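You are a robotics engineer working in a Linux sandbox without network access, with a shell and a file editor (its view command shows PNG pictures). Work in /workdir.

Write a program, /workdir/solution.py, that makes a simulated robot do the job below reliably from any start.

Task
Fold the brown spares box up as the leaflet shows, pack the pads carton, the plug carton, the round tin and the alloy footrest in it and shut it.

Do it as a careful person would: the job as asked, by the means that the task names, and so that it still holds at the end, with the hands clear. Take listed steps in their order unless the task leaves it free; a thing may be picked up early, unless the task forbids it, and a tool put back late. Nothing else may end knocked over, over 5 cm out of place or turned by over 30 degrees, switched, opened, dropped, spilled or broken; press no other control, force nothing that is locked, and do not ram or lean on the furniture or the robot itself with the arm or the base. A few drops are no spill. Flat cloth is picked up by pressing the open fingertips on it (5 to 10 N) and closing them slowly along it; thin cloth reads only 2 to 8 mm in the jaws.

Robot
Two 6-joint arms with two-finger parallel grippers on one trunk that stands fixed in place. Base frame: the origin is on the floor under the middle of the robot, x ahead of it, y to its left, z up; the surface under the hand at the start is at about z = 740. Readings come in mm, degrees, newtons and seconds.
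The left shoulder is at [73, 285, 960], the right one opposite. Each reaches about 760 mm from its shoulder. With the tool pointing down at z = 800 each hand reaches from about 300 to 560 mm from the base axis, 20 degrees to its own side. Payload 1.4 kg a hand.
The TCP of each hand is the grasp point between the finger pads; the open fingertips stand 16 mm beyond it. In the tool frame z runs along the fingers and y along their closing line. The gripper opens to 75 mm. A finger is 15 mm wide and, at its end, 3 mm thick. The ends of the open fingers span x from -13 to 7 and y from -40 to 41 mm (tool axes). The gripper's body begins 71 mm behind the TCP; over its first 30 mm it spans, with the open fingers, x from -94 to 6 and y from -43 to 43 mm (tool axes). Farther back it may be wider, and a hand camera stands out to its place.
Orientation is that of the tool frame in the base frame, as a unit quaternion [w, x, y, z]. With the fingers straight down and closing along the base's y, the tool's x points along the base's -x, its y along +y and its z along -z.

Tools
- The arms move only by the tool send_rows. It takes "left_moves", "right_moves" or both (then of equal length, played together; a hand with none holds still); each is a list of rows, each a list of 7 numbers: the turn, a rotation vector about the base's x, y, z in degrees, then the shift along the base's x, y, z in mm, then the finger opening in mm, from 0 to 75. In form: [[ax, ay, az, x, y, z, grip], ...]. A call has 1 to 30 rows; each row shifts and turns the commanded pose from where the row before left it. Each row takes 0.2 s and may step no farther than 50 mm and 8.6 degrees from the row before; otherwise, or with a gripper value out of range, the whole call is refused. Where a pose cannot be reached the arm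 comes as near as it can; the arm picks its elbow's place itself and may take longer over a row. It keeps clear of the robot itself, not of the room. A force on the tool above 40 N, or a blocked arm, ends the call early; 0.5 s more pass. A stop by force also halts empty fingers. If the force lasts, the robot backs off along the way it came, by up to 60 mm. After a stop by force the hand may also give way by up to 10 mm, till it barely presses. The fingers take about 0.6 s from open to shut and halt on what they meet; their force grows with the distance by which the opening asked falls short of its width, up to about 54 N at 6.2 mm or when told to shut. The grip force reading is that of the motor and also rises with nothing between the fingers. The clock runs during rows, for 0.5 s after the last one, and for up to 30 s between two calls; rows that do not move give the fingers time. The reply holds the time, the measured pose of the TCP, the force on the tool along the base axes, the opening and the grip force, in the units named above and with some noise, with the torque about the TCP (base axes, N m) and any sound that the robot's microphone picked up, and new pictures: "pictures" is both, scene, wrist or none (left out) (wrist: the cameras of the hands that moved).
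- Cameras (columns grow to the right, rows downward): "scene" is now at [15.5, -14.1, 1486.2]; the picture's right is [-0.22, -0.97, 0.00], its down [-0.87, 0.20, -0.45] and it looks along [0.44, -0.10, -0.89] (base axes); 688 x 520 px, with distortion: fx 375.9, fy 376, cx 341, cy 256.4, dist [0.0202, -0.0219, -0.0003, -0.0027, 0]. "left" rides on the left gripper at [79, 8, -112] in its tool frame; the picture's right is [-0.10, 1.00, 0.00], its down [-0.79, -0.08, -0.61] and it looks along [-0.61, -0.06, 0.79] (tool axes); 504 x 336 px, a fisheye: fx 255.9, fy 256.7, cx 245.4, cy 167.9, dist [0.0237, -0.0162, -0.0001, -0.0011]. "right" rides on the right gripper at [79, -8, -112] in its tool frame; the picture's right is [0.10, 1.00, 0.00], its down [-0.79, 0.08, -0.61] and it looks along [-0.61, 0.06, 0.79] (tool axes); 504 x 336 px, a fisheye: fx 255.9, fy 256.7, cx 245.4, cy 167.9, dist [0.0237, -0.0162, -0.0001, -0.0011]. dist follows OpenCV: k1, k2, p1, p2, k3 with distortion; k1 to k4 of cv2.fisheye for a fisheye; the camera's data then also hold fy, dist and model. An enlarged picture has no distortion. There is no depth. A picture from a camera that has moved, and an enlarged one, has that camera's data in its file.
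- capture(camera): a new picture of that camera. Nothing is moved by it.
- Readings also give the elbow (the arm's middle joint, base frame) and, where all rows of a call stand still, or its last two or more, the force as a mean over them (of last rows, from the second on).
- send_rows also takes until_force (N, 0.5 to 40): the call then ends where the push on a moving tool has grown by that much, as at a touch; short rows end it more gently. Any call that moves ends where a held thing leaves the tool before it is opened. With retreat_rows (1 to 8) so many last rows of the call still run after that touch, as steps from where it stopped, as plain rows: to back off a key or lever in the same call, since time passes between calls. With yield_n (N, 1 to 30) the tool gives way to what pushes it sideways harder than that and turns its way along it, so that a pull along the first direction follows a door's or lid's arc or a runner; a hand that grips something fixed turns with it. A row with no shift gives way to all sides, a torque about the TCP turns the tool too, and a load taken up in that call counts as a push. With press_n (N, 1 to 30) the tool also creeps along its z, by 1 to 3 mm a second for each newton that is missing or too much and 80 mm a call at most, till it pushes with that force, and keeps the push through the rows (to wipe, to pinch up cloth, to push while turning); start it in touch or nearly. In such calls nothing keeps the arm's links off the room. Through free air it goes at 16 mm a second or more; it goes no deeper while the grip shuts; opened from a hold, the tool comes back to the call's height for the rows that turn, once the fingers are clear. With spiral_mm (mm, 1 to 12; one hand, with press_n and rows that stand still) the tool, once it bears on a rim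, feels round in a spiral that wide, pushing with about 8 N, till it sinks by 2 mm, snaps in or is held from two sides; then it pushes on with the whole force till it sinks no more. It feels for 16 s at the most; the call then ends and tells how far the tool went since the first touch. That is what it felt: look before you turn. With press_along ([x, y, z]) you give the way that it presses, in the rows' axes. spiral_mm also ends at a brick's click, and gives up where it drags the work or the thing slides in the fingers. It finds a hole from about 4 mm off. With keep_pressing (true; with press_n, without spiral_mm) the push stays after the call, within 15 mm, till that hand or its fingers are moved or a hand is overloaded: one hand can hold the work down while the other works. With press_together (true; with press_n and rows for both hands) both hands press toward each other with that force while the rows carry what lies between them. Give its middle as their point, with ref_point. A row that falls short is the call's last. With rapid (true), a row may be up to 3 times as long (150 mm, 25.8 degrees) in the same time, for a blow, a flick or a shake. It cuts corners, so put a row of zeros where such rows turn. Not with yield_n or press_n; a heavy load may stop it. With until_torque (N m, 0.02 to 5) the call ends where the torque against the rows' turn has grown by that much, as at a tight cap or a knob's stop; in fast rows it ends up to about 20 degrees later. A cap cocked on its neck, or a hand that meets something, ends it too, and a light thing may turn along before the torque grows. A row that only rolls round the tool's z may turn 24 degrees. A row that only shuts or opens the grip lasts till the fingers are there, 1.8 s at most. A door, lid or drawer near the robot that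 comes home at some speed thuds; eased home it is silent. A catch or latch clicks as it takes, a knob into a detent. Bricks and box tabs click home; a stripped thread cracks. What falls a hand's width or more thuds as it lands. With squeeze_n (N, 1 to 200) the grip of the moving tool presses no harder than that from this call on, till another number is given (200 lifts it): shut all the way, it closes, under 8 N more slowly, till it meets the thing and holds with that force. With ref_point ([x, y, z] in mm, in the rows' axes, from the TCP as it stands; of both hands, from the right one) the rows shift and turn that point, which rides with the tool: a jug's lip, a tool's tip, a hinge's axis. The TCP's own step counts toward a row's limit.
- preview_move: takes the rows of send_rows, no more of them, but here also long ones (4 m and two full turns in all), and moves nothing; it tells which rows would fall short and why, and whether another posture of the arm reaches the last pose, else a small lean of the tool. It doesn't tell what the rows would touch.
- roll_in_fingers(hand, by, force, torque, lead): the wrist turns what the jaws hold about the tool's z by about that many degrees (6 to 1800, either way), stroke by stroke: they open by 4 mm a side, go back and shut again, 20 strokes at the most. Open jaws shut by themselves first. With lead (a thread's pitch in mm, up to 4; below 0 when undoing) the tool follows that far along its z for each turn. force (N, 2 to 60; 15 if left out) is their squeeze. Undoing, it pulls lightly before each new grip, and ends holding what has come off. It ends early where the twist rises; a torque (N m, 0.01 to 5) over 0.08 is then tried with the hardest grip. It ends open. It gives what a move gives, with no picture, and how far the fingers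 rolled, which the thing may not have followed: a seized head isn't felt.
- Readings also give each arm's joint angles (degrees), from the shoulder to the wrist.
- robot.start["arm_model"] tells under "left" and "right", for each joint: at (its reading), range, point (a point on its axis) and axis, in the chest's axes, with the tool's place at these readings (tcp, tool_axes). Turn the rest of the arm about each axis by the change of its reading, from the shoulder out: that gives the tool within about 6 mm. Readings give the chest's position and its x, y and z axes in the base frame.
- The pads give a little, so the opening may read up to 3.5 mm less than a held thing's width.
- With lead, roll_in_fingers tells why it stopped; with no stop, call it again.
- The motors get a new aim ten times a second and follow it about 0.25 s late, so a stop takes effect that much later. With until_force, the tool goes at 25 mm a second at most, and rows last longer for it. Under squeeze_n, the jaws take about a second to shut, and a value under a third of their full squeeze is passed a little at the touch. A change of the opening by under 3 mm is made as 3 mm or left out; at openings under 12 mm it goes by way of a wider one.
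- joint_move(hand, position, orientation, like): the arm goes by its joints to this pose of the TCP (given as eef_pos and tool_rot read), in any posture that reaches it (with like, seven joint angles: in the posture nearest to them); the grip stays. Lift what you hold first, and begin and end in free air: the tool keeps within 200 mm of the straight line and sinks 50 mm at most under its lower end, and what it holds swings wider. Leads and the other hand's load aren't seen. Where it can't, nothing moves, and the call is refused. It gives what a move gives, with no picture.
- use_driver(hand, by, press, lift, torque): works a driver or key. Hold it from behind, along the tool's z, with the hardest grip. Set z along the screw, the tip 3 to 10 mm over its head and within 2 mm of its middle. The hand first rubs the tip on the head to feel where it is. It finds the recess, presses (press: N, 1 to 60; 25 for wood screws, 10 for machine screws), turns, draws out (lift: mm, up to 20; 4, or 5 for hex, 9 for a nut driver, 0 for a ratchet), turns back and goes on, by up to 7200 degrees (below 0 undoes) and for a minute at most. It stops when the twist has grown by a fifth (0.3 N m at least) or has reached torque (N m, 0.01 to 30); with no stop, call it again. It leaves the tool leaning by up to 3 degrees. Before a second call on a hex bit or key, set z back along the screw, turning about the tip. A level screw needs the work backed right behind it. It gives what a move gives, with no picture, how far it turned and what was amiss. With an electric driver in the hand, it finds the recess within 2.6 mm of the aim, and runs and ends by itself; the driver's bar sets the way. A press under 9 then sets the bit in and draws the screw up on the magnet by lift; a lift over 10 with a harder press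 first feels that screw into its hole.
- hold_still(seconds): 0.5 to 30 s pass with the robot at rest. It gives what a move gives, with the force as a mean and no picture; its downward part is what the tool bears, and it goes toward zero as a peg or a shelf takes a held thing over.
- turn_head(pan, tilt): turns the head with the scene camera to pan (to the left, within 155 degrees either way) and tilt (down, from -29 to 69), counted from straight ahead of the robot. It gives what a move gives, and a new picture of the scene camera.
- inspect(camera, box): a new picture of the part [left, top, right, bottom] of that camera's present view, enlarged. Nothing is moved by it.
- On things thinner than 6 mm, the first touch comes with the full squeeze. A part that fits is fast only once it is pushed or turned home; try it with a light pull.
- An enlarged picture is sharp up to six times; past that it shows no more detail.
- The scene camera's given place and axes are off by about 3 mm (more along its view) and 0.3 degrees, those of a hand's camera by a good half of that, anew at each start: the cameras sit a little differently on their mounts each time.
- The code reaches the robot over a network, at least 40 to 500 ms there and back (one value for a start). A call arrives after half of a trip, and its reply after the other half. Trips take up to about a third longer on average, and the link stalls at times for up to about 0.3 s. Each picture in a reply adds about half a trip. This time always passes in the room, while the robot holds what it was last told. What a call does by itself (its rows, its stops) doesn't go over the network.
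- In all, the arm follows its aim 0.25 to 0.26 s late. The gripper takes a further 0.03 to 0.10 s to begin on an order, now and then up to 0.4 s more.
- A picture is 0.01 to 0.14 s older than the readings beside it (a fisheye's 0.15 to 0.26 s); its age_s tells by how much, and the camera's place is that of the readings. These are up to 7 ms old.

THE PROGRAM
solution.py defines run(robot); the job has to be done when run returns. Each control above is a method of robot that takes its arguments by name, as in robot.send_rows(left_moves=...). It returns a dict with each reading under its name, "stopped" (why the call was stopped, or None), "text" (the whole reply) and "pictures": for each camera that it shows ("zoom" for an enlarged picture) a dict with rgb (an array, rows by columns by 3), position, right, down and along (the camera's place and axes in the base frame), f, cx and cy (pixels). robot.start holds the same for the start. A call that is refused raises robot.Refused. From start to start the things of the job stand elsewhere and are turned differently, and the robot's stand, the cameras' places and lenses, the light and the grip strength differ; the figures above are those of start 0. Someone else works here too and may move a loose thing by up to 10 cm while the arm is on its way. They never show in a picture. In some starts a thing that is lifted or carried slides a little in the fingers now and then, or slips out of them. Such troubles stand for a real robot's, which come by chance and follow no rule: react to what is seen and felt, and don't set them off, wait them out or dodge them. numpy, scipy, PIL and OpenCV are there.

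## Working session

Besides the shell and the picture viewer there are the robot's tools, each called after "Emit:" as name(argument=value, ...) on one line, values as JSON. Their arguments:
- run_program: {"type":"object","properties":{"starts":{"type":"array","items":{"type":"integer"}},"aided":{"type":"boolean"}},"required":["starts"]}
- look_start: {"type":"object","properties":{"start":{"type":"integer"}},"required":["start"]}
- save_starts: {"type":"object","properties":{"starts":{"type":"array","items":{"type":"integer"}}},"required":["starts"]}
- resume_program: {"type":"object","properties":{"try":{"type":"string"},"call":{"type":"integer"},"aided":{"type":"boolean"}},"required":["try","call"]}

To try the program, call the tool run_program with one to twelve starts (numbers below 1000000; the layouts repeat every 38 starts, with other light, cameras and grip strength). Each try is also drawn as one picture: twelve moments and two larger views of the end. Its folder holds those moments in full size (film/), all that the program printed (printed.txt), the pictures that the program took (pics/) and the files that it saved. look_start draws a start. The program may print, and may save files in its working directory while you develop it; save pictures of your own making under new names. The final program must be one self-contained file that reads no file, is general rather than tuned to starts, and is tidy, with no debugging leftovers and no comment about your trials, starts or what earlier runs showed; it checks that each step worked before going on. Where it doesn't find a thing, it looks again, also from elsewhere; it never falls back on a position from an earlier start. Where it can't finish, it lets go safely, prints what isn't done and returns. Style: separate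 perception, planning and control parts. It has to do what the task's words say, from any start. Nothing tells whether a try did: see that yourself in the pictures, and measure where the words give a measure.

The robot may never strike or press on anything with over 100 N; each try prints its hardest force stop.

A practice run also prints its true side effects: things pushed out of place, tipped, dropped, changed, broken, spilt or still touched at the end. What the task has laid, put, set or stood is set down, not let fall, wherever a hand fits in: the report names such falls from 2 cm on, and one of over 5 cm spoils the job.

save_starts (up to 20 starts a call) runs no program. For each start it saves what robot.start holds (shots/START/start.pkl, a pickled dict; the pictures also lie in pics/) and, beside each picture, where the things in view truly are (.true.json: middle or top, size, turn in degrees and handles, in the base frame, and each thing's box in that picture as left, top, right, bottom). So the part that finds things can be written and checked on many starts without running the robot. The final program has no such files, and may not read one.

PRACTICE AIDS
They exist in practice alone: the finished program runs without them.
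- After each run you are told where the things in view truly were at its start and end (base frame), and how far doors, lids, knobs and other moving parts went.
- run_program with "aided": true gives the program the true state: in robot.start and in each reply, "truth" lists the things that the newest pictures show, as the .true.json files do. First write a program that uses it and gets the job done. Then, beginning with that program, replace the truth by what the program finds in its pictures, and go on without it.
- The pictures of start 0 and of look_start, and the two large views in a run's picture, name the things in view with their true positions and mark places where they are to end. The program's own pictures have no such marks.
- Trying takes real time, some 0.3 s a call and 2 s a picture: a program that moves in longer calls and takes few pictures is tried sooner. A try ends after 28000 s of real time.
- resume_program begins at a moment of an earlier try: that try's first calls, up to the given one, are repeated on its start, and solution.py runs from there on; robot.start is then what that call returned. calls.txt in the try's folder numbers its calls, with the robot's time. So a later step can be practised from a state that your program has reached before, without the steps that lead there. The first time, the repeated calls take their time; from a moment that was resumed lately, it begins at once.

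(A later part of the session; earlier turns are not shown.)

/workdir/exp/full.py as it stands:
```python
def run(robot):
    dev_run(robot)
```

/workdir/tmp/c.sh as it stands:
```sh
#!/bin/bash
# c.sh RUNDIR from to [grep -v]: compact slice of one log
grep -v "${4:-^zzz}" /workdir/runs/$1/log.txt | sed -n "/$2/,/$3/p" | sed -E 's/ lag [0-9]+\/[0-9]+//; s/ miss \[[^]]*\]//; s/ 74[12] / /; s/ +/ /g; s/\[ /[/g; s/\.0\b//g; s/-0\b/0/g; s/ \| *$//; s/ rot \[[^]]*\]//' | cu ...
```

```bash
cd /workdir; tmp/c.sh 058_start23 "STEP shut" "TROUBLE" | cut -c1-135; for s in 9 28; do echo == $s; tmp/c.sh 057_start$s "STEP roll the front" "TROUBLE" "find\|drag\|palm 26" | cut -c1-170 | head -14; done
```

```text
STEP shut the lid None
 look HEAD True #619 n 226 sup 0.80 chi 0 box 382 -79 2 (387 -80 2) back 35(0) lid 2(0)
 look r True #621 n 144 sup 0.79 chi 13 box 381 -82 1.8 (387 -80 2) 
[1579.9] hold r g 0 gF 43 tip [-2 -67 53] off [-2 5 -5] F [-6 -3 14] | (387 -80 2 0) pads(383 -46 753 91 0) plug(435 -75 753 91 0) tin(
[1586.2] half l g 0 gF 43 tip [-82 -2 115] off [2 -2 -5] F [-6 5 1] | lid=54 far_wing=98 near_wing=96 back=91 
[1591.5] follow [0 0 0] l g 0 gF 43 tip [2 -2 98] off [2 3 -2] F [-9 8 0] | lid=65 
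[1592.9] follow [0 0 0] l g 0 gF 43 tip [2 -2 98] off [2 3 -2] F [-8 8 1]
[1592.9] low l g 0 gF 43 tip [-92 -2 99] off [3 -2 -2] F [-8 8 1]
[1596.5] flap 64 r g 0 gF 42 tip [-1 -85 110] off [-1 1 -3] F [-2 1 3]
[1596.5] left l g 0 gF 43 tip [-93 -3 100] off [3 -3 0] F [-8 8 0]
[1598.1] flap 64 r g 0 gF 42 tip [-1 -78 100] off [-1 1 -4] F [0 -2 4] | flap=73 lid=67 
[1598.1] left l g 0 gF 43 tip [-97 -1 99] off [-1 -1 -1] F [-8 8 0]
[1599.7] flap 64 r g 0 gF 43 tip [-5 -65 95] off [-5 8 -5] F [-2 -2 4] | (386 -76 2 0) pads(382 -42 753 91 0) plug(434 -71 753 91 0) ti
[1599.7] left l g 0 gF 43 tip [-101 0 98] off [-5 0 -2] F [-4 5 1]
[1601.3] flap 64 r g 0 gF 43 tip [-6 -55 95] off [-6 10 -2] F [4 -5 -1] | (385 -66 2 0) pads(380 -32 753 91 0) plug(433 -61 753 91 0) t
[1601.3] left l g 0 gF 43 tip [-102 1 97] off [-7 1 -3] F [-6 7 2]
[1603.1] flap 70 r g 0 gF 43 tip [-7 -55 87] off [-7 13 6] F [-3 -2 4] | flap=81 lid=78 
[1603.1] left l g 0 gF 43 tip [-104 1 90] off [-4 1 0] F [-5 9 3]
[1604.6] flap 74 r g 0 gF 43 tip [-7 -55 87] off [-7 15 17] F [-6 -1 6]
[1604.6] left l g 0 gF 43 tip [-104 1 90] off [-2 1 7] F [2 4 8]
[1606.2] flap 78 r g 0 gF 43 tip [-6 -55 86] off [-6 17 27] F [-6 -2 7]
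[1606.2] left l g 0 gF 43 tip [-105 1 89] off [-1 1 13] F [0 6 11]
[1610.1] out r g 0 gF 43 tip [0 -121 78] off [0 2 1] F [-6 4 3] | lid=89 flap=37 
[1611.9] home 6 l g 0 gF 43 tip [-110 -1 58] off [-4 -1 4] F [1 0 11] | flap=12 
[1613.8] home 13 l g 0 gF 42 tip [-109 -1 55] off [-3 -1 1] F [0 1 18] | flap=2 
[1617.1] shut | flap=23 lid=69 
 look HEAD True #648 n 119 sup 0.62 chi 13 box 380 -68 2.3 (385 -65 2) lid 90(69) flap 90(23)
 overhang 123.7
TROUBLE the lid does not stay shut
== 9
STEP roll the front wall and lock it 675.3
[684.7] hold l g 0 gF 39 tip [-39 42 -4] off [-4 0 -7] F [0 4 24] | near_back=88 
 look r True #295 n 143 sup 0.88 chi 7 box 369 21 2.8 (372 25 3) 
[690.7] wedged r g 0 gF 38 tip [-3 -43 59] off [-6 2 16] F [-1 -6 2] | near_front=102 near_back=86 inner=48 front=93 near=77 far_front=102 far=77 
[693.8] raised | near_front=79 front=45 far_front=78 
 look r True #299 n 168 sup 0.88 chi 6 box 370 21 2.4 (372 25 3) 
[698.8] risen r g 67 gF 4 tip [-18 -45 62] off [0 0 2] F [-2 -5 0] | near_front=87 inner=44 top=-1 front=80 far_front=87 
[700.9] follow [0 0 0] r g 53.3 gF 49 tip [-3 -46 38] off [12 -2 -12] F [-5 -6 6] | near_front=80 inner=94 top=6 front=59 far_front=80 
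[702] follow [-1 1 2] r g 53.3 gF 50 tip [-4 -46 39] off [10 -1 -11] F [0 -4 4]
[703.4] follow [-1 2 4] r g 53.3 gF 50 tip [-10 -47 37] off [5 -2 -7] F [-5 -7 7] | near_front=89 front=71 far_front=89 
[704.9] follow [-1 2 5] r g 53.3 gF 49 tip [-13 -46 36] off [1 -1 -1] F [-4 -5 10] | near_front=97 front=76 far_front=97 
[706.1] follow [-1 1 4] r g 53.3 gF 50 tip [-14 -46 36] off [1 -2 5] F [-2 -2 13] | near_front=100 far_front=99 
[707.3] follow [0 1 1] r g 53.3 gF 49 tip [-13 -46 35] off [1 -2 4] F [-2 -2 16]
[707.3] rolled z 38 r g 53.3 gF 49 tip [-13 -46 35] off [1 -2 4] F [-2 -2 16]
== 28
STEP roll the front wall and lock it 851
 look l True #386 n 121 sup 1.00 chi 2 box 362 24 3.9 (362 25 4) 
[875.3] hold l g 0 gF 40 tip [-38 42 -1] off [-3 0 -4] F [2 5 22] | near_back=88 
 look r True #391 n 135 sup 0.86 chi 3 box 361 25 4 (362 25 4) 
[881.4] wedged r g 0 gF 40 tip [-2 -44 59] off [-5 1 16] F [-2 -6 4] | near_front=99 near_back=86 inner=57 front=92 near=76 far_front=101 far=78 
[884.5] raised | near_front=78 front=45 far_front=78 
 look r True #395 n 158 sup 0.84 chi 4 box 360 22 3.5 (362 25 4) 
[889.5] risen r g 66.7 gF 4 tip [-15 -43 60] off [2 2 0] F [1 -7 0] | near_front=84 inner=54 front=73 far_front=85 
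[891.5] follow [0 0 0] r g 53.1 gF 53 tip [-6 -45 36] off [9 0 -14] F [-4 -5 4] | near_front=82 inner=96 top=4 front=61 near=74 far_front=82 
[892.7] follow [-1 -1 4] r g 53.1 gF 53 tip [-6 -45 36] off [8 0 -14] F [-3 -4 1]
[894.1] follow [-1 -1 8] r g 53.1 gF 52 tip [-11 -46 35] off [4 -1 -10] F [-6 -4 3] | near_front=98 front=72 far_front=85 
[895.4] follow [-1 -1 8] r g 53.1 gF 52 tip [-11 -46 35] off [4 -1 -10] F [-4 -2 2]
[896.5] follow [-1 -2 8] r g 53.1 gF 53 tip [-13 -47 33] off [1 -2 -4] F [-4 -3 8] | near_front=106 front=77 near=76 far_front=91 
[898] follow [-1 -1 6] r g 53.1 gF 52 tip [-14 -46 32] off [0 -1 1] F [-3 -4 10] | near_front=108 far_front=93 
```

```bash
cd /workdir && wc -l lib/*.py exp/common.py exp/full.py && cat lib/h_fold.py
```

```text
   259 lib/a_geom.py
   162 lib/b_model.py
   317 lib/c_vision.py
   300 lib/d_control.py
   166 lib/e_eyes.py
   278 lib/f_plan.py
   162 lib/g_hands.py
   335 lib/h_fold.py
   135 lib/i_pack.py
   125 lib/j_job.py
   111 exp/common.py
     2 exp/full.py
  2352 total


# ======================================================================
# The job: folding
# ======================================================================

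class Folder(Worker):
    """Folds the blank up."""

    def stroke(self, arm, jaw, inset, start, lean):
        """The outer pad bears on the panel's edge and carries it up while the hand rolls inward over its heel."""
        steps = []
        for angle in np.linspace(-3, lean, int(lean / 3.5) + 1)[1:]:
            heel = np.interp(angle, (5, 20), (inset, 3))
            span = jaw.span(angle, heel, start)
            steps.append(jaw.standing(angle, heel, span, 17 - angle / 10, grip=min(arm.grip, span - 15), inward=2))
        self.bear(arm, steps, 22 - lean / 12, speed=70)
        tell(self.rig, " lever %d %.0f" % (lean, span), arm, jaw.frame, jaw.heel(arm.opening))  # dev

    def pinch(self, arm, jaw, inset, lean):
        """Shut the jaws on the half raised panel and bend it far past upright."""
        path = zip(np.linspace(inset, 5, 5), np.linspace(arm.opening - 6, 0, 5))
        self.bear(arm, [jaw.standing(0, u, max(g, 3), 10, grip=g) for u, g in path] + [jaw.standing(0, 5, 3, 10, wait=0.6)],
                  10, squeeze_n=200)
        tell(self.rig, " pinch", arm, jaw.frame, jaw.heel(arm.opening))  # dev
        steps = [jaw.standing(a, 5, 3, 10 + a / 15) for a in np.linspace(0, lean, 8)]
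        for step, angle in zip(steps, np.linspace(0, lean, 8)):
            step.push[3:] += jaw.axis * crease_moment(90 + angle, jaw.length) / 1000
        self.bear(arm, steps + steps[-1:] * 2, 14, speed=100)
        tell(self.rig, " bent %d" % lean, arm, jaw.frame, jaw.heel(arm.opening))  # dev

    def lever(self, arm, jaw, start, lean, bend):
        """Stand across the crease and work the panel further up. Returns whether the jaws got it by its faces."""
        wide = min(75.0, jaw.depth + 24)
        inset = min(13.0, wide - jaw.depth - 7)
        self.rig.move(arm, jaw.standing(-3, inset, wide, height=60, grip=wide), jaw.standing(-3, inset, wide, height=10), speed=110)
        press = 22 if start < 30 else 14
        self.bear(arm, [jaw.standing(-3, inset, wide, force, wait=0.6, both=True) for force in (3, press - 5, press - 5)], press, speed=40)
        half = inset + 0.42 * jaw.depth - 3
        span = max(half, jaw.span(0, inset, start))
        self.bear(arm, [jaw.standing(-3, inset, span, press - 5, grip=half, wait=0.8, both=True)] * 2, press, squeeze_n=18)
        tell(self.rig, " shut", arm, jaw.frame, jaw.heel(arm.opening))  # dev
        pinched = start > 15 and arm.opening < half + 9
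        if pinched:
            self.pinch(arm, jaw, inset, min(lean, bend))
        else:
            self.stroke(arm, jaw, inset, start, min(lean, 42) if start < 5 else lean)
        now, inset, wide = np.degrees(np.arcsin(jaw.frame[:3, 0] @ arm.goal[:3, 2])), 6, 40 if pinched else min(wide, 68)
        self.rig.move(arm, jaw.standing(now, inset, wide, min(8.0, -arm.push[2]), grip=wide, wait=0.8), squeeze_n=200)
        self.rig.hold_measured([arm], 8)
        self.rig.move(arm, jaw.standing(min(now, 10 if pinched else 30), inset, wide, height=12),
                      jaw.standing(0, inset + 6, wide, height=50), jaw.standing(0, 25, 75, height=75, grip=75), speed=130, free=True)
        return pinched

    def crease(self, name, along, camera, place, tilt=0.0, bend=58, least=55, room=12.0):
        """With the box at this place, lever a flat panel up till the jaws can take it, and bend it that far past upright,
        so that it stays at least that steep. tilt helps the wrist with that last bend."""
        arm, pinched = self.left, False
        for _ in range(14):
            if self.box[name] >= least + 12 * (not pinched):
                return
            self.bring(*place, 22, room=room)
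            self.park(self.right)
            stance = name, along, camera, tilt * (self.box[name] > 30)
            above = Straddle(self.box, *stance).standing(0, 25, 75, height=75).pose
            if max(distance(arm.goal, above)[0] / 30, distance(arm.goal, above)[1] / 10) > 1:
                self.travel(arm, above, 75)
                self.look(arm)
            jaw, start = Straddle(self.box, *stance), self.box[name]
            lean = jaw.greatest_lean(arm, 58 if start > 30 and bend > 20 else 48, self.leaflet)
            pinched = self.lever(arm, jaw, start, lean, bend)
            tell(self.rig, name)  # dev
            self.eyes.touched()
            self.look(arm, **{name: (0, 90 if pinched else min(90, start + 48))})
        raise Failure("the %s panel does not stay up" % name)

    def flatten(self, name, along, spot, press):
        """While the right hand holds the blank at the spot, lay a raised panel over as far as it goes, so that it keeps square."""
        arm, jaw = self.left, Straddle(self.box, name, along, Y)
        reach, outward = jaw.depth - 9, jaw.frame[:3, 0]

        def touch(angle, lean, force):
            pose = jaw.pose(lean, reach * cosd(angle) + 2 * sind(angle), reach * sind(angle) + 3, jaw.heel(0))
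            return Step(pose, 0, force * (Z * cosd(angle) - outward * sind(angle)))
        first = jaw.pose(4, reach * cosd(min(self.box[name], 80)) + 16, reach - 4, jaw.heel(0))
        self.travel(arm, raised(first, 40), 0)
        self.hold(self.right, self.box.pose @ hand(0, (90, 28), (*spot, CARD)), 20)
        self.rig.move(arm, first, touch(90, 2, 1), touch(110, -3, 2), touch(128, -9, 4), touch(144, -15, 5), speed=90)
        tell(self.rig, " over", arm, jaw.frame, jaw.heel(0))  # dev
        self.bear(arm, [touch(152, -18, force) for force in (press / 2, *[press - 5] * 4)], press,
                  along=-Z * 0.92 - outward * 0.39, speed=40)
        tell(self.rig, " pressed", arm, jaw.frame, jaw.heel(0))  # dev
        self.rig.hold_measured([arm], 8)
        self.rig.move(arm, touch(125, -9, 1), touch(100, 0, 0), raised(touch(75, 4, 0).pose, 15), raised(first, 45), speed=120)
        self.lift_off(self.right)
        tell(self.rig, name)  # dev

    def stand_up(self, name, along, spot, press, square):
        """Set a side or a wing upright: crease it, then lay it over."""
        near, y = name.startswith("near"), 120 if PANELS[name].parent == "floor" else -90
        if near:
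            self.crease(name, along, Y, (max(400.0, self.bench[0] + 110), y), tilt=20)
        else:
            self.crease(name, along, Y, (372, y), room=50)
        self.flatten(name, along + 22 * (y < 0), spot, press)
        self.eyes.expect(**{name: square})
        self.travel(self.left, Straddle(self.box, name, along + 45, Y).pose(0, -88, 92, TIP))
        self.look(self.left, **{name: (40, square + 10)})
        if self.box[name] < square - 16:
            raise Failure("the %s panel does not keep square" % name)
        self.eyes.expect(**{name: square})

    def ear_stance(self, arm, name):
        """The way of taking an ear that leaves the arm the most room throughout."""
        holder = self.rig.other(arm)
        around = holder.hulls(holder.goal, 0) + self.leaflet

        def merit(stance):
            poses = [ear_grip(self.box, name, angle, *stance).pose for angle in (12, 40, 75, 110, 148)]
            return min(min(2 * arm.margin(pose), clearance(arm.hulls(pose, 30), around))
                       for pose in poses + [raised(poses[0], 45), raised(poses[2], 45)]) - abs(stance[1]) / 2
        stance = max(((sense, tilt) for sense in (1, -1) for tilt in (0, 14, -14, 22, -22)), key=merit)
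        log("  stance", stance, round(merit(stance)))  # dev
        return stance

    def tuck_ear(self, arm, name):
        """Take an ear by its faces and turn it far past square."""
        stance, folds = self.ear_stance(arm, name), {}

        def grip(angle):
            return ear_grip(self.box, name, max(12, angle), *stance)
        for _ in range(3):
            self.travel(arm, raised(grip(self.box[name]).pose, 45), 50)
            self.look(arm, **folds)
            start = grip(self.box[name]).pose
            self.rig.move(arm, raised(start, 35), start, speed=90, free=True)
            self.rig.move(arm, Step(start, 0, wait=0.8))
            tell(self.rig, " got " + name, arm, self.box.pose)  # dev
            if arm.opening > 1:
                self.rig.move(arm, *(grip(a) for a in (*range(30, 151, 15), 150) if a > self.box[name]), speed=130)
                tell(self.rig, " turned " + name, arm, self.box.pose)  # dev
            turned = arm.opening > 1 and distance(arm.pose, grip(150).pose)[1] < 25
            if turned:
                self.rig.move(arm, *(grip(angle).pose for angle in range(135, 74, -15)), speed=130)
            self.rig.move(arm, Step(arm.goal, 34, wait=0.6), raised(arm.goal, 50), speed=130)
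            tell(self.rig, " left " + name)  # dev
            if turned:
                return self.eyes.expect(**{name: 78.0})
            folds = {name: (0, 80)}
        raise Failure("the %s ear does not stay in" % name)

    def flatten_ear(self, arm, name):
        """Press a back ear flat on its side, so that it keeps square: the back wall would jam on one that stands out."""
        sweep, shut, leave = ear_fold(self.box, name)
        self.travel(arm, sweep[0].pose, sweep[0].grip)
        self.rig.move(arm, *sweep[1:], speed=70)
        tell(self.rig, " swept " + name, arm, self.box.pose)  # dev
        self.rig.move(arm, *shut, squeeze_n=18)
        tell(self.rig, " flat " + name, arm, self.box.pose)  # dev
        flat = arm.opening < 13
        self.rig.move(arm, *leave, speed=90, squeeze_n=200)
        tell(self.rig, " left " + name)  # dev
        if not flat:
            raise Failure("the %s ear has not gone flat" % name)
        self.eyes.expect(**{name: 92.0})

    def tuck_ears(self, arm, names, spot):
        """One hand holds the blank down at the spot while the other turns two ears in."""
        holder, names = self.rig.other(arm), [name for name in names if name not in self.done]
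        if names:
            self.travel(arm, self.box.pose @ hand(0, (90 * holder.side, 35), (0, 190 * arm.side, 110)), 50)
            self.hold(holder, self.box.pose @ hand(0, (90 * arm.side, 25), (*spot, CARD)), 20)
            for name in names:
                if self.box[name] < 60:
                    self.tuck_ear(arm, name)
                if name.endswith("back"):
                    self.flatten_ear(arm, name)
                self.done.add(name)
            self.lift_off(holder)

    def raise_front(self):
        """Bend the front wall's crease, so that the wall stays half raised."""
        arm = self.right
        self.travel(arm, front_wedge(self.box)[0].pose, 0)
        self.hold(self.left, self.box.pose @ hand(0, (-90, 20), (-35, 42, CARD)), 20)
        self.look(arm)
        stop = self.rig.move(arm, *front_wedge(self.box)[:11], speed=80)  # dev
        tell(self.rig, " wedged", arm, Straddle(self.box, "front", 0, -X).frame)  # dev
        stop = stop or self.rig.move(arm, *front_wedge(self.box)[11:], speed=80)
        tell(self.rig, " raised")  # dev
        if stop:
            raise Failure("the fingers did not get under the front wall")
        self.eyes.expect(front=45.0)

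    def roll_over(self, arm, steps):
        """Roll the strip down over the ears; where it jams on them, ease off and go again. Returns whether it is down."""
        for _ in range(3):
            self.rig.follow(arm, steps, within=7)
            tell(self.rig, " rolled z %.0f" % (arm.point(TIP)[2] - TABLE_Z), arm, self.rig.ref)  # dev
            if arm.point(TIP)[2] < TABLE_Z + 47:
                return True
            self.rig.move(arm, Step(raised(steps[0].pose, 12), steps[0].grip, wait=1.0), speed=80)
        return False

    def lock(self, arm):
        """With the double wall in the jaws, bear on it with the palm, and vary the squeeze till the tabs find their slots."""
        tip, self.rig.heard = np.maximum(arm.point(TIP), vec(-np.inf, -np.inf, TABLE_Z + 17)), ""
        self.rig.insist(arm, Step(arm.goal, 0, arm.push), squeeze_n=9)
        for height, press, squeeze in ((66, 0, 9), (58, 6, 9), (56, 14, 9), (55, 21, 9),
                                       *[(54, 26, squeeze) for squeeze in (9, 16, 30, 4, 22, 2, 45, 6)]):
            self.rig.insist(arm, hem_press(self.box, tip, height, press), speed=70, squeeze_n=squeeze)
            tell(self.rig, " palm %d/%d z %.0f" % (press, squeeze, arm.point(PALM)[2] - TABLE_Z), arm, self.rig.ref)  # dev
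            if "click" in self.rig.heard:
                break
        self.rig.insist(arm, hem_press(self.box, tip, 62, 0))
        self.rig.move(arm, hem_press(self.box, tip, 66, 0, 30), squeeze_n=200)

    def roll_front(self):
        """Stand the front wall up, roll its top and inner wall over the ears and press the tabs in."""
        arm = self.right
        self.travel(arm, front_roll(self.box)[0][0].pose, 66)
        if not self.holder:
            self.hold(self.left, self.box.pose @ hand(0, (-90, 20), (-35, 42, CARD)), 20)
        self.look(arm)
        enter, rise, roll, shut = front_roll(self.box)
        self.rig.ref = Straddle(self.box, "front", 0, -X).frame  # dev
        if self.rig.move(arm, *enter, *rise, speed=80):
            raise Failure("the jaws did not get over the front wall")
        tell(self.rig, " risen", arm, self.rig.ref)  # dev
        if self.roll_over(arm, roll):
            for step in shut + shut[-1:]:
                self.rig.insist(arm, step, speed=40)
            tell(self.rig, " squeezed", arm, self.rig.ref)  # dev
            if arm.opening < 15:
                self.lock(arm)
        self.rig.move(arm, Step(arm.goal, 36), raised(arm.goal, 70), speed=100)
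        self.lift_off(self.left)
        tell(self.rig, "front")  # dev

    def press_home(self):
        """Press the double wall's top down from above, so that the tabs go in all the way."""
        arm = self.right
        self.travel(arm, self.box.pose @ hand(90, (0, 0), (0, -83, 95)), 30)
        self.look(arm)
        top = self.box.pose @ hand(90, (0, 0), (0, -83, 56))
        self.rig.move(arm, raised(top, 25), raised(top, 6), speed=70, free=True)
        for press in (4, 20, 33):
            self.rig.move(arm, Step(top, push=-Z * press, wait=0.4), speed=50)
            tell(self.rig, " hem %d" % press, arm, self.box.pose)  # dev
            if arm.point(TIP)[2] < TABLE_Z + 45:
                break
        self.rig.move(arm, top, raised(top, 45), speed=100)
        tell(self.rig, "hem")  # dev

    def lift_lid(self):
        """Take the lid by its flap and bend the back wall's crease so far that a hand fits under the lid."""
        arm = self.left

        def grip(back, bend=0):
            return flap_grip(self.box, back, self.box["lid"] + bend)
        self.travel(arm, drawn_back(grip(self.box["back"]), 55), 40)
        self.look(arm, flap=(30, 75))
        start = self.box["back"]
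        self.rig.move(arm, drawn_back(grip(start), 40), grip(start), speed=80, free=True)
        self.rig.move(arm, Step(grip(start), 0, wait=0.8))
        tell(self.rig, " got flap", arm, self.box.pose)  # dev
        if arm.opening > 1:
            lift = [Step(grip(back, min(9, back / 2)), push=Z * 1.5) for back in range(8, 49, 8) if back > start]
            self.rig.move(arm, *takewhile(lambda step: arm.margin(step.pose) > 2, lift), speed=110)
            tell(self.rig, " lifted", arm, self.box.pose)  # dev
            self.rig.move(arm, grip(30, 4), grip(21), speed=110)
        self.rig.move(arm, Step(arm.goal, 40, wait=0.6), drawn_back(arm.goal, 55), speed=110)
        tell(self.rig, " let go")  # dev

    def push_lid(self, *rows):
        """Waypoints for the shut fingers that go under the raised lid and then follow it: folds, reach, lean and push."""
        low = max(4.0, self.box["back"] - 14)
        first = frame(pos=self.box.pose[:3, 1] * 75) @ lid_touch(self.box, low, 0, 150, -55).pose
        self.travel(self.left, first, 0)
        return [lid_touch(self.box, back, max(lid, self.box["lid"]), *touch) for back, lid, *touch in
                ((low, 0, 150, -55), *(row for row in rows if row[0] > low + 10))]

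    def raise_back(self):
        """Stand the back wall upright, and let it down again as far as it springs."""
        arm = self.left
        self.hold(self.right, self.box.pose @ hand(0, (90, 25), (-20, -20, CARD)), 15)
        if self.box["back"] < 14:
            self.lift_lid()
            self.eyes.expect(back=20.0)
            self.look(arm, back=(0, 40))
        if self.box["back"] > 10:
            path = self.push_lid((30, 6, 135, -55), (50, 8, 115, -50), (70, 9, 105, -48, 2), (93, 12, 100, -48, 2))
            self.rig.move(arm, *path, speed=110)
            tell(self.rig, " upright", arm)  # dev
            self.rig.move(arm, *(lid_touch(self.box, back, 0, reach, -50, 0) for back, reach in ((70, 105), (48, 115), (30, 140))),
                          speed=130)
            self.rig.move(arm, frame(pos=self.box.pose[:3, 1] * 70) @ arm.goal)
            self.eyes.expect(back=44.0)
        self.lift_off(self.right)
        tell(self.rig, "back")  # dev

    def shut_lid(self):
        """The left hand brings the lid down; the right steadies the box and then steers the flap inside the front wall."""
        left, right, box = self.left, self.right, self.box
        front = Straddle(box, "front", 0, -X)

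        def finger(u, z):
            return front.pose(-60, u, z, front.heel(0))

        def lid(fold, *push):
            return lid_touch(box, 91, fold, 105, -25, *push)
        back = Straddle(box, "back", 0, -X); self.rig.ref = box.pose  # dev
        path = self.push_lid((50, 8, 110, -48), (70, 10, 105, -48), (92, 12, 105, -48, 2.4), (92, 32, 105, -44, 2.4),
                             (92, 50, 105, -34, 2.4))
        self.hold(right, finger(-16, 60), 12)
        self.rig.move(left, *path, speed=90)
        tell(self.rig, " half", left, back.frame, back.heel(0))  # dev
        self.rig.hold_measured([right], 8)
        self.holder = None
        self.rig.move(right, finger(15, 78), finger(45, 90), finger(45, 140), speed=130, free=True)
        self.rig.follow(left, [lid(63, 2.2)], within=3, most=3)
        tell(self.rig, " low", left, back.frame, back.heel(0))  # dev
        self.rig.move(right, flap_touch(box, 64, 12, 0), speed=90)
        for fold, flap, push in ((64, 58, 0), (64, 78, 3), (64, 96, 6), (64, 112, 8.5), (70, 113, 8.5), (74, 112, 8.5), (78, 108, 8)):
            self.rig.move_both({left: [lid(fold, 1 + push / 2.4, push / 2)], right: [flap_touch(box, fold, flap, push)]}, speed=40)
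            tell(self.rig, " flap %d" % fold, right, box.pose)  # dev
            tell(self.rig, "   left", left, back.frame, back.heel(0))  # dev
        self.rig.robot.capture(camera="right"); self.rig.robot.capture(camera="scene")  # dev
        self.rig.move_both({left: [lid(80, 5), lid(82, 5)], right: [finger(-2, 66), finger(35, 80)]}, speed=60)
        tell(self.rig, " out", right, box.pose)  # dev
        for press in (6, 13):
            self.rig.move(left, lid(90, press), lid(90, press), speed=40)
            tell(self.rig, " home %d" % press, left, back.frame, back.heel(0))  # dev
        self.rig.move(left, lid(90, 0), raised(lid(90).pose, 15), raised(lid(90).pose, 70), speed=70)
        tell(self.rig, "shut")  # dev
```

```bash
cd /workdir && cat lib/f_plan.py
```

```text
# ======================================================================
# Planning: hand poses and paths, worked out from the box as it is seen
# ======================================================================

def hand(yaw, lean, tip, at=TIP):
    """A tool pose with its point at on tip; lean: the direction that the fingers point to, and how far from down."""
    rot = turn(vec(sind(lean[0]), -cosd(lean[0]), 0), lean[1]) @ turn(Z, yaw) @ DOWN
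    return frame(rot, vec(*tip) - rot @ at)


def raised(pose, height):
    return frame(pos=Z * height) @ pose


def drawn_back(pose, length):
    return pose @ frame(pos=-Z * length)


def free_way(arm, target, grip, obstacles, speed):
    """Samples that take the arm to the target clear of the obstacles, over the top where need be."""
    def room(q):
        hulls = arm.hulls(arm.error.true_pose(q, np.zeros(6)), max(grip, arm.grip))
        return min(clearance(hulls, obstacles, 25.0), min(hull[:, 2].min() for hull in hulls[:5]) - TABLE_Z)

    needed = min(room(arm.goal_q), room(arm.joints_for(target)[0]), 25.0) - 3
    best = None
    for height in (0, 120, 190, 260, 330):
        lifted = [raised(pose, TABLE_Z + height - pose[2, 3]) for pose in (arm.goal, target)
                  if pose[2, 3] < TABLE_Z + height - 10]
        samples = arm.swing([pose for pose in lifted if arm.margin(pose) > 0] + [target], grip, speed)
        least = min(room(q) for q, _, _ in samples)
        if least >= needed:
            return samples
        if best is None or least > best[0]:
            best = least, samples
    if best[0] <= 0 < needed:
        raise Failure("the %s arm finds no free way" % arm.name)
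    return best[1]


def crease_moment(angle, length):
    """What a crease of this length resists with (N mm) when first bent to this angle."""
    return length / 167 * min(13.0 * angle, 250.0)


class Straddle:
    """The jaws across a crease whose inner panel lies on the bench: u runs outward from the crease, z up from the
    bench, and lean tips the hand inward. The hand camera is on the side that camera (a world direction) names, and
    tilt tips the hand to that side."""

    def __init__(self, box, name, along, camera, tilt=0.0):
        panel = PANELS[name]
        side = np.cross(Z, panel.outward)
        place = frame(np.c_[panel.outward, side, Z], panel.hinge * (1, 1, 0) + np.abs(side) * along)
        self.frame = box.frames()[panel.parent] @ place
        self.depth = {"inner": 50.9, "top": 57.6}.get(name, panel.depth)
        self.axis, self.length = -self.frame[:3, 1], np.linalg.norm(panel.outline[0] - panel.outline[-1])
        self.sense = np.sign(self.frame[:3, 1] @ camera)
        self.rot = turn(Z, -90 * self.sense) @ DOWN @ turn(Y, -tilt)
        self.tip = TIP + X * 4.5 * (tilt > 0)

    def pose(self, lean, u, z, at):
        rot = turn(Y, -lean) @ self.rot
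        return self.frame @ frame(rot, vec(u, 0, z) - rot @ at)

    def heel(self, opening):
        """The inner fingertip's outer corner, in the tool frame."""
        return self.tip - Y * self.sense * (opening / 2 + 3)

    def standing(self, lean, inset, opening, press=0.0, height=CARD, grip=None, wait=0.0, both=False, inward=0.0):
        """The inner fingertip on the inner panel, its heel inset from the crease; both: the press is shared."""
        heel, push = self.heel(opening), -Z * press - self.frame[:3, 0] * inward
        return Step(self.pose(lean, -inset, height, heel), grip, push, self.tip if both else heel, wait)

    def span(self, lean, inset, start):
        """The opening while the outer pad carries the panel's edge along from the angle start."""
        rise = min(self.depth * sind(start) + inset * sind(lean), 0.9 * self.depth)
        return np.sqrt(self.depth ** 2 - rise ** 2) + inset * cosd(lean) - 3

    def greatest_lean(self, arm, wanted, obstacles):
        for lean in range(20, wanted + 1, 2):
            poses = [self.standing(lean, *place).pose for place in ((18, 45), (6, 3))]
            if min(map(arm.margin, poses)) < 3 or clearance(arm.hulls(poses[1], 3), obstacles, 3.0) < 3:
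                return lean - 2
        return wanted


def ear_grip(box, name, angle, sense, tilt):
    """The jaws on an ear's top edge; sense 1 has the hand camera beyond the ear's free end, -1 over its crease."""
    panel = PANELS[name]
    down, outward = -PANELS[panel.parent].outward, panel.outward
    rot = np.c_[outward * sense, np.cross(down, outward * sense), down] @ turn(Y, -tilt)
    place, rest = (box.changed(**{panel.parent: side, name: angle}).frames()[name]
                   for side in (84, np.interp(angle, (0, 60), (box[panel.parent], 82))))
    rot, spot = place[:3, :3] @ rot, apply(rest, -down * 123 + outward * 120 + Z * CARD / 2)
    torque = place[:3, :3] @ panel.axis * crease_moment(angle, 48) / 1000
    return Step(frame(rot, spot - rot @ TIP), None, np.r_[0, 0, 0, torque])


def ear_fold(box, name):
    """Three lists of waypoints: the open jaws come down astride the side behind its back ear and sweep the ear round;
    they shut on both; they let the ear out again while the outer finger backs the side."""
    jaw = Straddle(box, PANELS[name].parent, 0, Y, 20)

    def step(y, u, z, opening, sweep=0.0, wait=0.0):
        pose = frame(pos=box.pose[:3, 1] * y) @ jaw.pose(0, u, z, jaw.tip)
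        return Step(pose, opening, -box.pose[:3, 1] * sweep, wait=wait)
    sweep = (116, -1, 80, 44), (116, -1, 31, 44), (85, -1, 31, 44, 1), (62, -5, 31, 44, 2), (52, -4, 31, 26, 1)
    shut = (52, -1, 31, 0), (52, -1, 31, 0, 0, 1.2)
    leave = (52, -9, 31, 30, 0, 0.6), (100, -9, 32, 34), (104, -9, 85, 34)
    return [[step(*row) for row in rows] for rows in (sweep, shut, leave)]


FRONT_GRIP = -45.0
PALM = vec(-90, 0, -71)


def front_step(box, u, z, lean, opening, inward, down):
    """A waypoint at the front wall: the inner fingertip's place, lean and opening, and the push inward and down."""
    jaw = Straddle(box, "front", FRONT_GRIP, -X)
    pose = jaw.pose(lean, u, z, jaw.heel(max(opening, 9 * (u < 0)) - 3))
    return Step(pose, opening, -jaw.frame[:3, 0] * inward - Z * down, jaw.heel(opening), 0.4)


def front_wedge(box):
    """The shut fingers go under the front strip like a wedge, stand the wall upright and let it spring back."""
    places = ((125, 70, 0, 0), (125, 17, 0, 0), (95, 11, 0, 0), (74, 10, 0, 0), (60, 10, 3, 0), (48, 11, 5, -1),
              (40, 19, 5, -2), (32, 31, 4, -3), (21, 40, 5, -2), (10, 43, 5, -1), (2, 44, 6, 0),
              (24, 38, 1, 0), (52, 30, 0, 0), (78, 36, 0, 0), (90, 110, 0, 0))
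    return [front_step(box, u, z, -48, 0, inward, down) for u, z, inward, down in places]


def front_roll(box):
    """Four lists of waypoints: the open jaws come over the half raised wall; the outer finger stands it upright and backs
    it while the inner one rolls the strip over the ears and down; the jaws shut on the double wall."""
    into_jaw = inverse(Straddle(box, "front", 0, -X).frame)

    def on_inner(top, inner, reach):
        place = box.changed(front=90, top=top, inner=inner).frames()["inner"]
        return apply(into_jaw @ place, PANELS["inner"].hinge * Y - Y * reach)[::2]
    enter = (44, 136, -48, 66, 0, 0), (12, 80, -48, 66, 0, 0)
    rise = [(36 * cosd(front) - 42, 36 * sind(front) + 50, -48, 66, 5, 0) for front in (55, 70, 88)]
    roll = ((*on_inner(28, 72, 30), -20, 36, 2.5, 9), (*on_inner(40, 75, 32), -8, 36, 1, 13),
            (*on_inner(52, 78, 34), -2, 33, 0, 15), (*on_inner(62, 78, 36), 0, 29, 0, 15))
    shut = (-21, 28, 0, 20, 0, 11), (-11, 26, 0, 9, 0, 6)
    return [[front_step(box, *row) for row in rows] for rows in (enter, rise, roll, shut)]


def hem_press(box, tip, rise, press, grip=None):
    """The jaws, their tip left in its place on the double wall, tipped along the wall till the palm is at this height."""
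    reach = PALM - TIP
    level = np.degrees(np.arcsin((TABLE_Z + rise - tip[2]) / np.linalg.norm(reach)))
    rot = Straddle(box, "front", 0, -X, level - np.degrees(np.arctan(reach[2] / reach[0]))).pose(0, 0, 0, TIP)[:3, :3]
    return Step(frame(rot, tip - rot @ TIP), grip, -Z * press, PALM, 0.4)


def flap_grip(box, back, lid):
    """The jaws on the faces of the lid's flap."""
    jaw, place = Straddle(box, "back", 0, -X, 18), box.changed(back=back, lid=lid).frames()["flap"]
    u, _, z = apply(inverse(jaw.frame) @ place, PANELS["flap"].hinge + Y * 22)
    return jaw.pose(back + lid + box["flap"] - 90, u, z, TIP)


def lid_touch(box, back, lid, reach, lean, push=1.2, forward=0.0):
    """The shut fingertips on the outside of the lid, reach from its crease; they push on it, and toward the front."""
    jaw, place = Straddle(box, "back", 0, -X), box.changed(back=back, lid=lid).frames()["lid"]
    u, _, z = apply(inverse(jaw.frame) @ place, (PANELS["lid"].hinge + Y * reach) * Y)
    return Step(jaw.pose(lean, u, z, jaw.heel(0)), 0, place[:3, 2] * push - box.pose[:3, 1] * forward)


def flap_touch(box, lid, flap, push):
    """The shut fingertips, from the front, on the outside of the lid's flap."""
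    jaw, place = Straddle(box, "front", 0, -X), box.changed(back=90, lid=lid, flap=flap).frames()["flap"]
    u, _, z = apply(inverse(jaw.frame) @ place, PANELS["flap"].hinge * Y + vec(0, 29, -2))
    return Step(jaw.pose(-60, u, z, TIP), 0, place[:3, 2] * push, wait=0.4)


WORK_EDGE = -250.0
PACKING = {"pads carton": (-3, 32), "plug carton": (52, 2), "round tin": (-3, -42), "alloy footrest": (-55, 2)}
HOVER = 60.0


def out_of_the_way(arm, thing, bench, reach, spare):
    """Whether the thing lies on the bench beside the folding work, with mm to spare, where the hand takes it from above."""
    low, high = thing.hull().min(0) - spare, thing.hull().max(0) + spare / 2
    return (high[1] < WORK_EDGE + 7 and low[1] > bench[1] + 4 and low[0] > bench[0] + 4 and thing.place[0] > 255
            and np.linalg.norm((thing.place - arm.kin.base)[:2]) < reach)


def parking_places(arm, thing, bench, others):
    """Places out of the way, filled from the near side, that leave the jaws room round this thing and the others."""
    places = [Thing(thing.kind, x, y, yaw) for x in np.arange(280, 570, 12.0) for y in np.arange(-280, -440, -12.0)
              for yaw in range(0, 360, 30)]
    places.sort(key=lambda p: p.place[0] + abs(p.place[1] + 304) + 30 * abs(cosd(p.yaw)) + abs(wrap(p.yaw - thing.yaw)) / 9)
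    free = []
    for beside, reach in ((26, 470), (17, 505)):
        for place in places:
            if len(free) < 150 and out_of_the_way(arm, place, bench, reach, 14) and min(
                    clearance([place.hull(beside)], [other.hull() for other in others], 1.0),
                    clearance([place.hull()], [other.hull(beside) for other in others], 1.0)) > 0.5:
                free.append(place)
    return free


def packing_places(box, kind):
    """The thing's place in the box, lying either way round, and then places a little off it."""
    x, y = PACKING[kind.name]
    return [Thing(kind, *apply(box.pose, (x + dx, y + dy, 0))[:2], box["yaw"] + yaw, CARD)
            for dx, dy in ((0, 0), (4, 0), (-4, 0), (0, -6), (8, -3), (-8, -3)) for yaw in (90, 270)]


def grasps(thing, steepest):
    """Ways to take the thing, the plainest first: the thing as the jaws face it, and the tool's pose in its frame."""
    length, width, _ = thing.kind.size
    options = []
    for yaw in range(0, 360, 15 if thing.kind.round else 180):
        for lean in (0, 12, -12, 24, -24, 36, -36, 46, -46):
            for tilt in (0,) if width > 30 else (0, 12, -12, 22, -22):
                for shift in (0,) if thing.kind.round else (0, length / 4, -length / 4):
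                    rot = turn(X, tilt) @ turn(Y, lean) @ DOWN
                    grasp = frame(rot, vec(shift, 0, 13 + 0.2 * abs(tilt)) - rot @ (TIP - 8 * Z))
                    cost = abs(lean) + 3 * abs(tilt) + abs(shift)
                    options.append((cost + abs(wrap(thing.yaw + yaw - 45)) / 25, thing.turned(thing.yaw + yaw), grasp))
    return [option[1:] for option in sorted(options, key=lambda option: option[0]) if option[0] < steepest]


def hand_fits(arm, pose, opening, obstacles, room):
    """Whether the hand can come down to this pose along its fingers."""
    if min(arm.margin(drawn_back(pose, back), arm.stand_room) for back in (0, HOVER)) < 2:
        return False
    hulls = arm.hulls(pose, opening)
    return (min(hull[:, 2].min() for hull in hulls[2:]) > TABLE_Z + 12 and clearance(hulls[:2], obstacles, room) >= room
            and clearance(hulls[2:], obstacles, 8.0) >= 8)


def carry_way(arm, grasp, thing, target, obstacles):
    """Tool poses that carry the thing level and as low as is clear to over the target, or None."""
    swing = wrap(target.yaw - thing.yaw)
    for height in (32, 74):
        for angle in (swing, swing - 360 * np.sign(swing)):
            stops = [Thing(thing.kind, *(thing.place + (target.place - thing.place) * share)[:2], thing.yaw + angle * share, height)
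                     for share in np.linspace(0, 1, 9)]
            if all(arm.margin(stop.pose @ grasp) > 1 for stop in stops) and all(
                    clearance([stop.hull()] + arm.hulls(stop.pose @ grasp, 50)[2:], obstacles, 8.0) >= 8 for stop in stops):
                return [stop.pose @ grasp for stop in stops]
    return None


def plan_transfer(arm, thing, targets, obstacles, steepest):
    """The thing as the jaws face it, the grasp, the opening to come down with and the target; None if there is no way."""
    width = thing.kind.size[1]
    standing = [hull for hull in obstacles if hull[:, 2].max() > TABLE_Z + 6]
    for faced, grasp in grasps(thing, steepest):
        for opening in (width + 22, width + 13):
            if hand_fits(arm, faced.pose @ grasp, opening, standing, 2.0):
                for target in targets:
                    if (hand_fits(arm, target.pose @ grasp, width + 9, standing, 0.5)
                            and clearance([target.hull()], standing, 2.0) >= 2 and carry_way(arm, grasp, faced, target, standing)):
                        return faced, grasp, opening, target
                break
    return None


def rake_pose(arm, thing, obstacles):
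    """The shut fingers hooked over the far edge of a thing that lies too far off to be taken, and the way to draw it."""
    out = unit((thing.place - arm.kin.base) * (1, 1, 0))
    across = thing.pose[:3, 1] * np.sign(thing.pose[:3, 1] @ out)
    way = across if across @ out > 0.7 and not thing.kind.round else out
    tip = thing.place + way * (((thing.hull() - thing.place) @ way).max() + 11) + Z * 11
    azimuth = np.degrees(np.arctan2(out[1], out[0]))
    for lean in (25, 35, 42, 48, 53):
        for yaw in (90, -90):
            pose = hand(azimuth + yaw, (azimuth, lean), tip)
            if hand_fits(arm, pose, 0, obstacles, 2.0):
                return pose, -way
    raise Failure("the %s lies where the hand cannot take it" % thing.kind.name)
```

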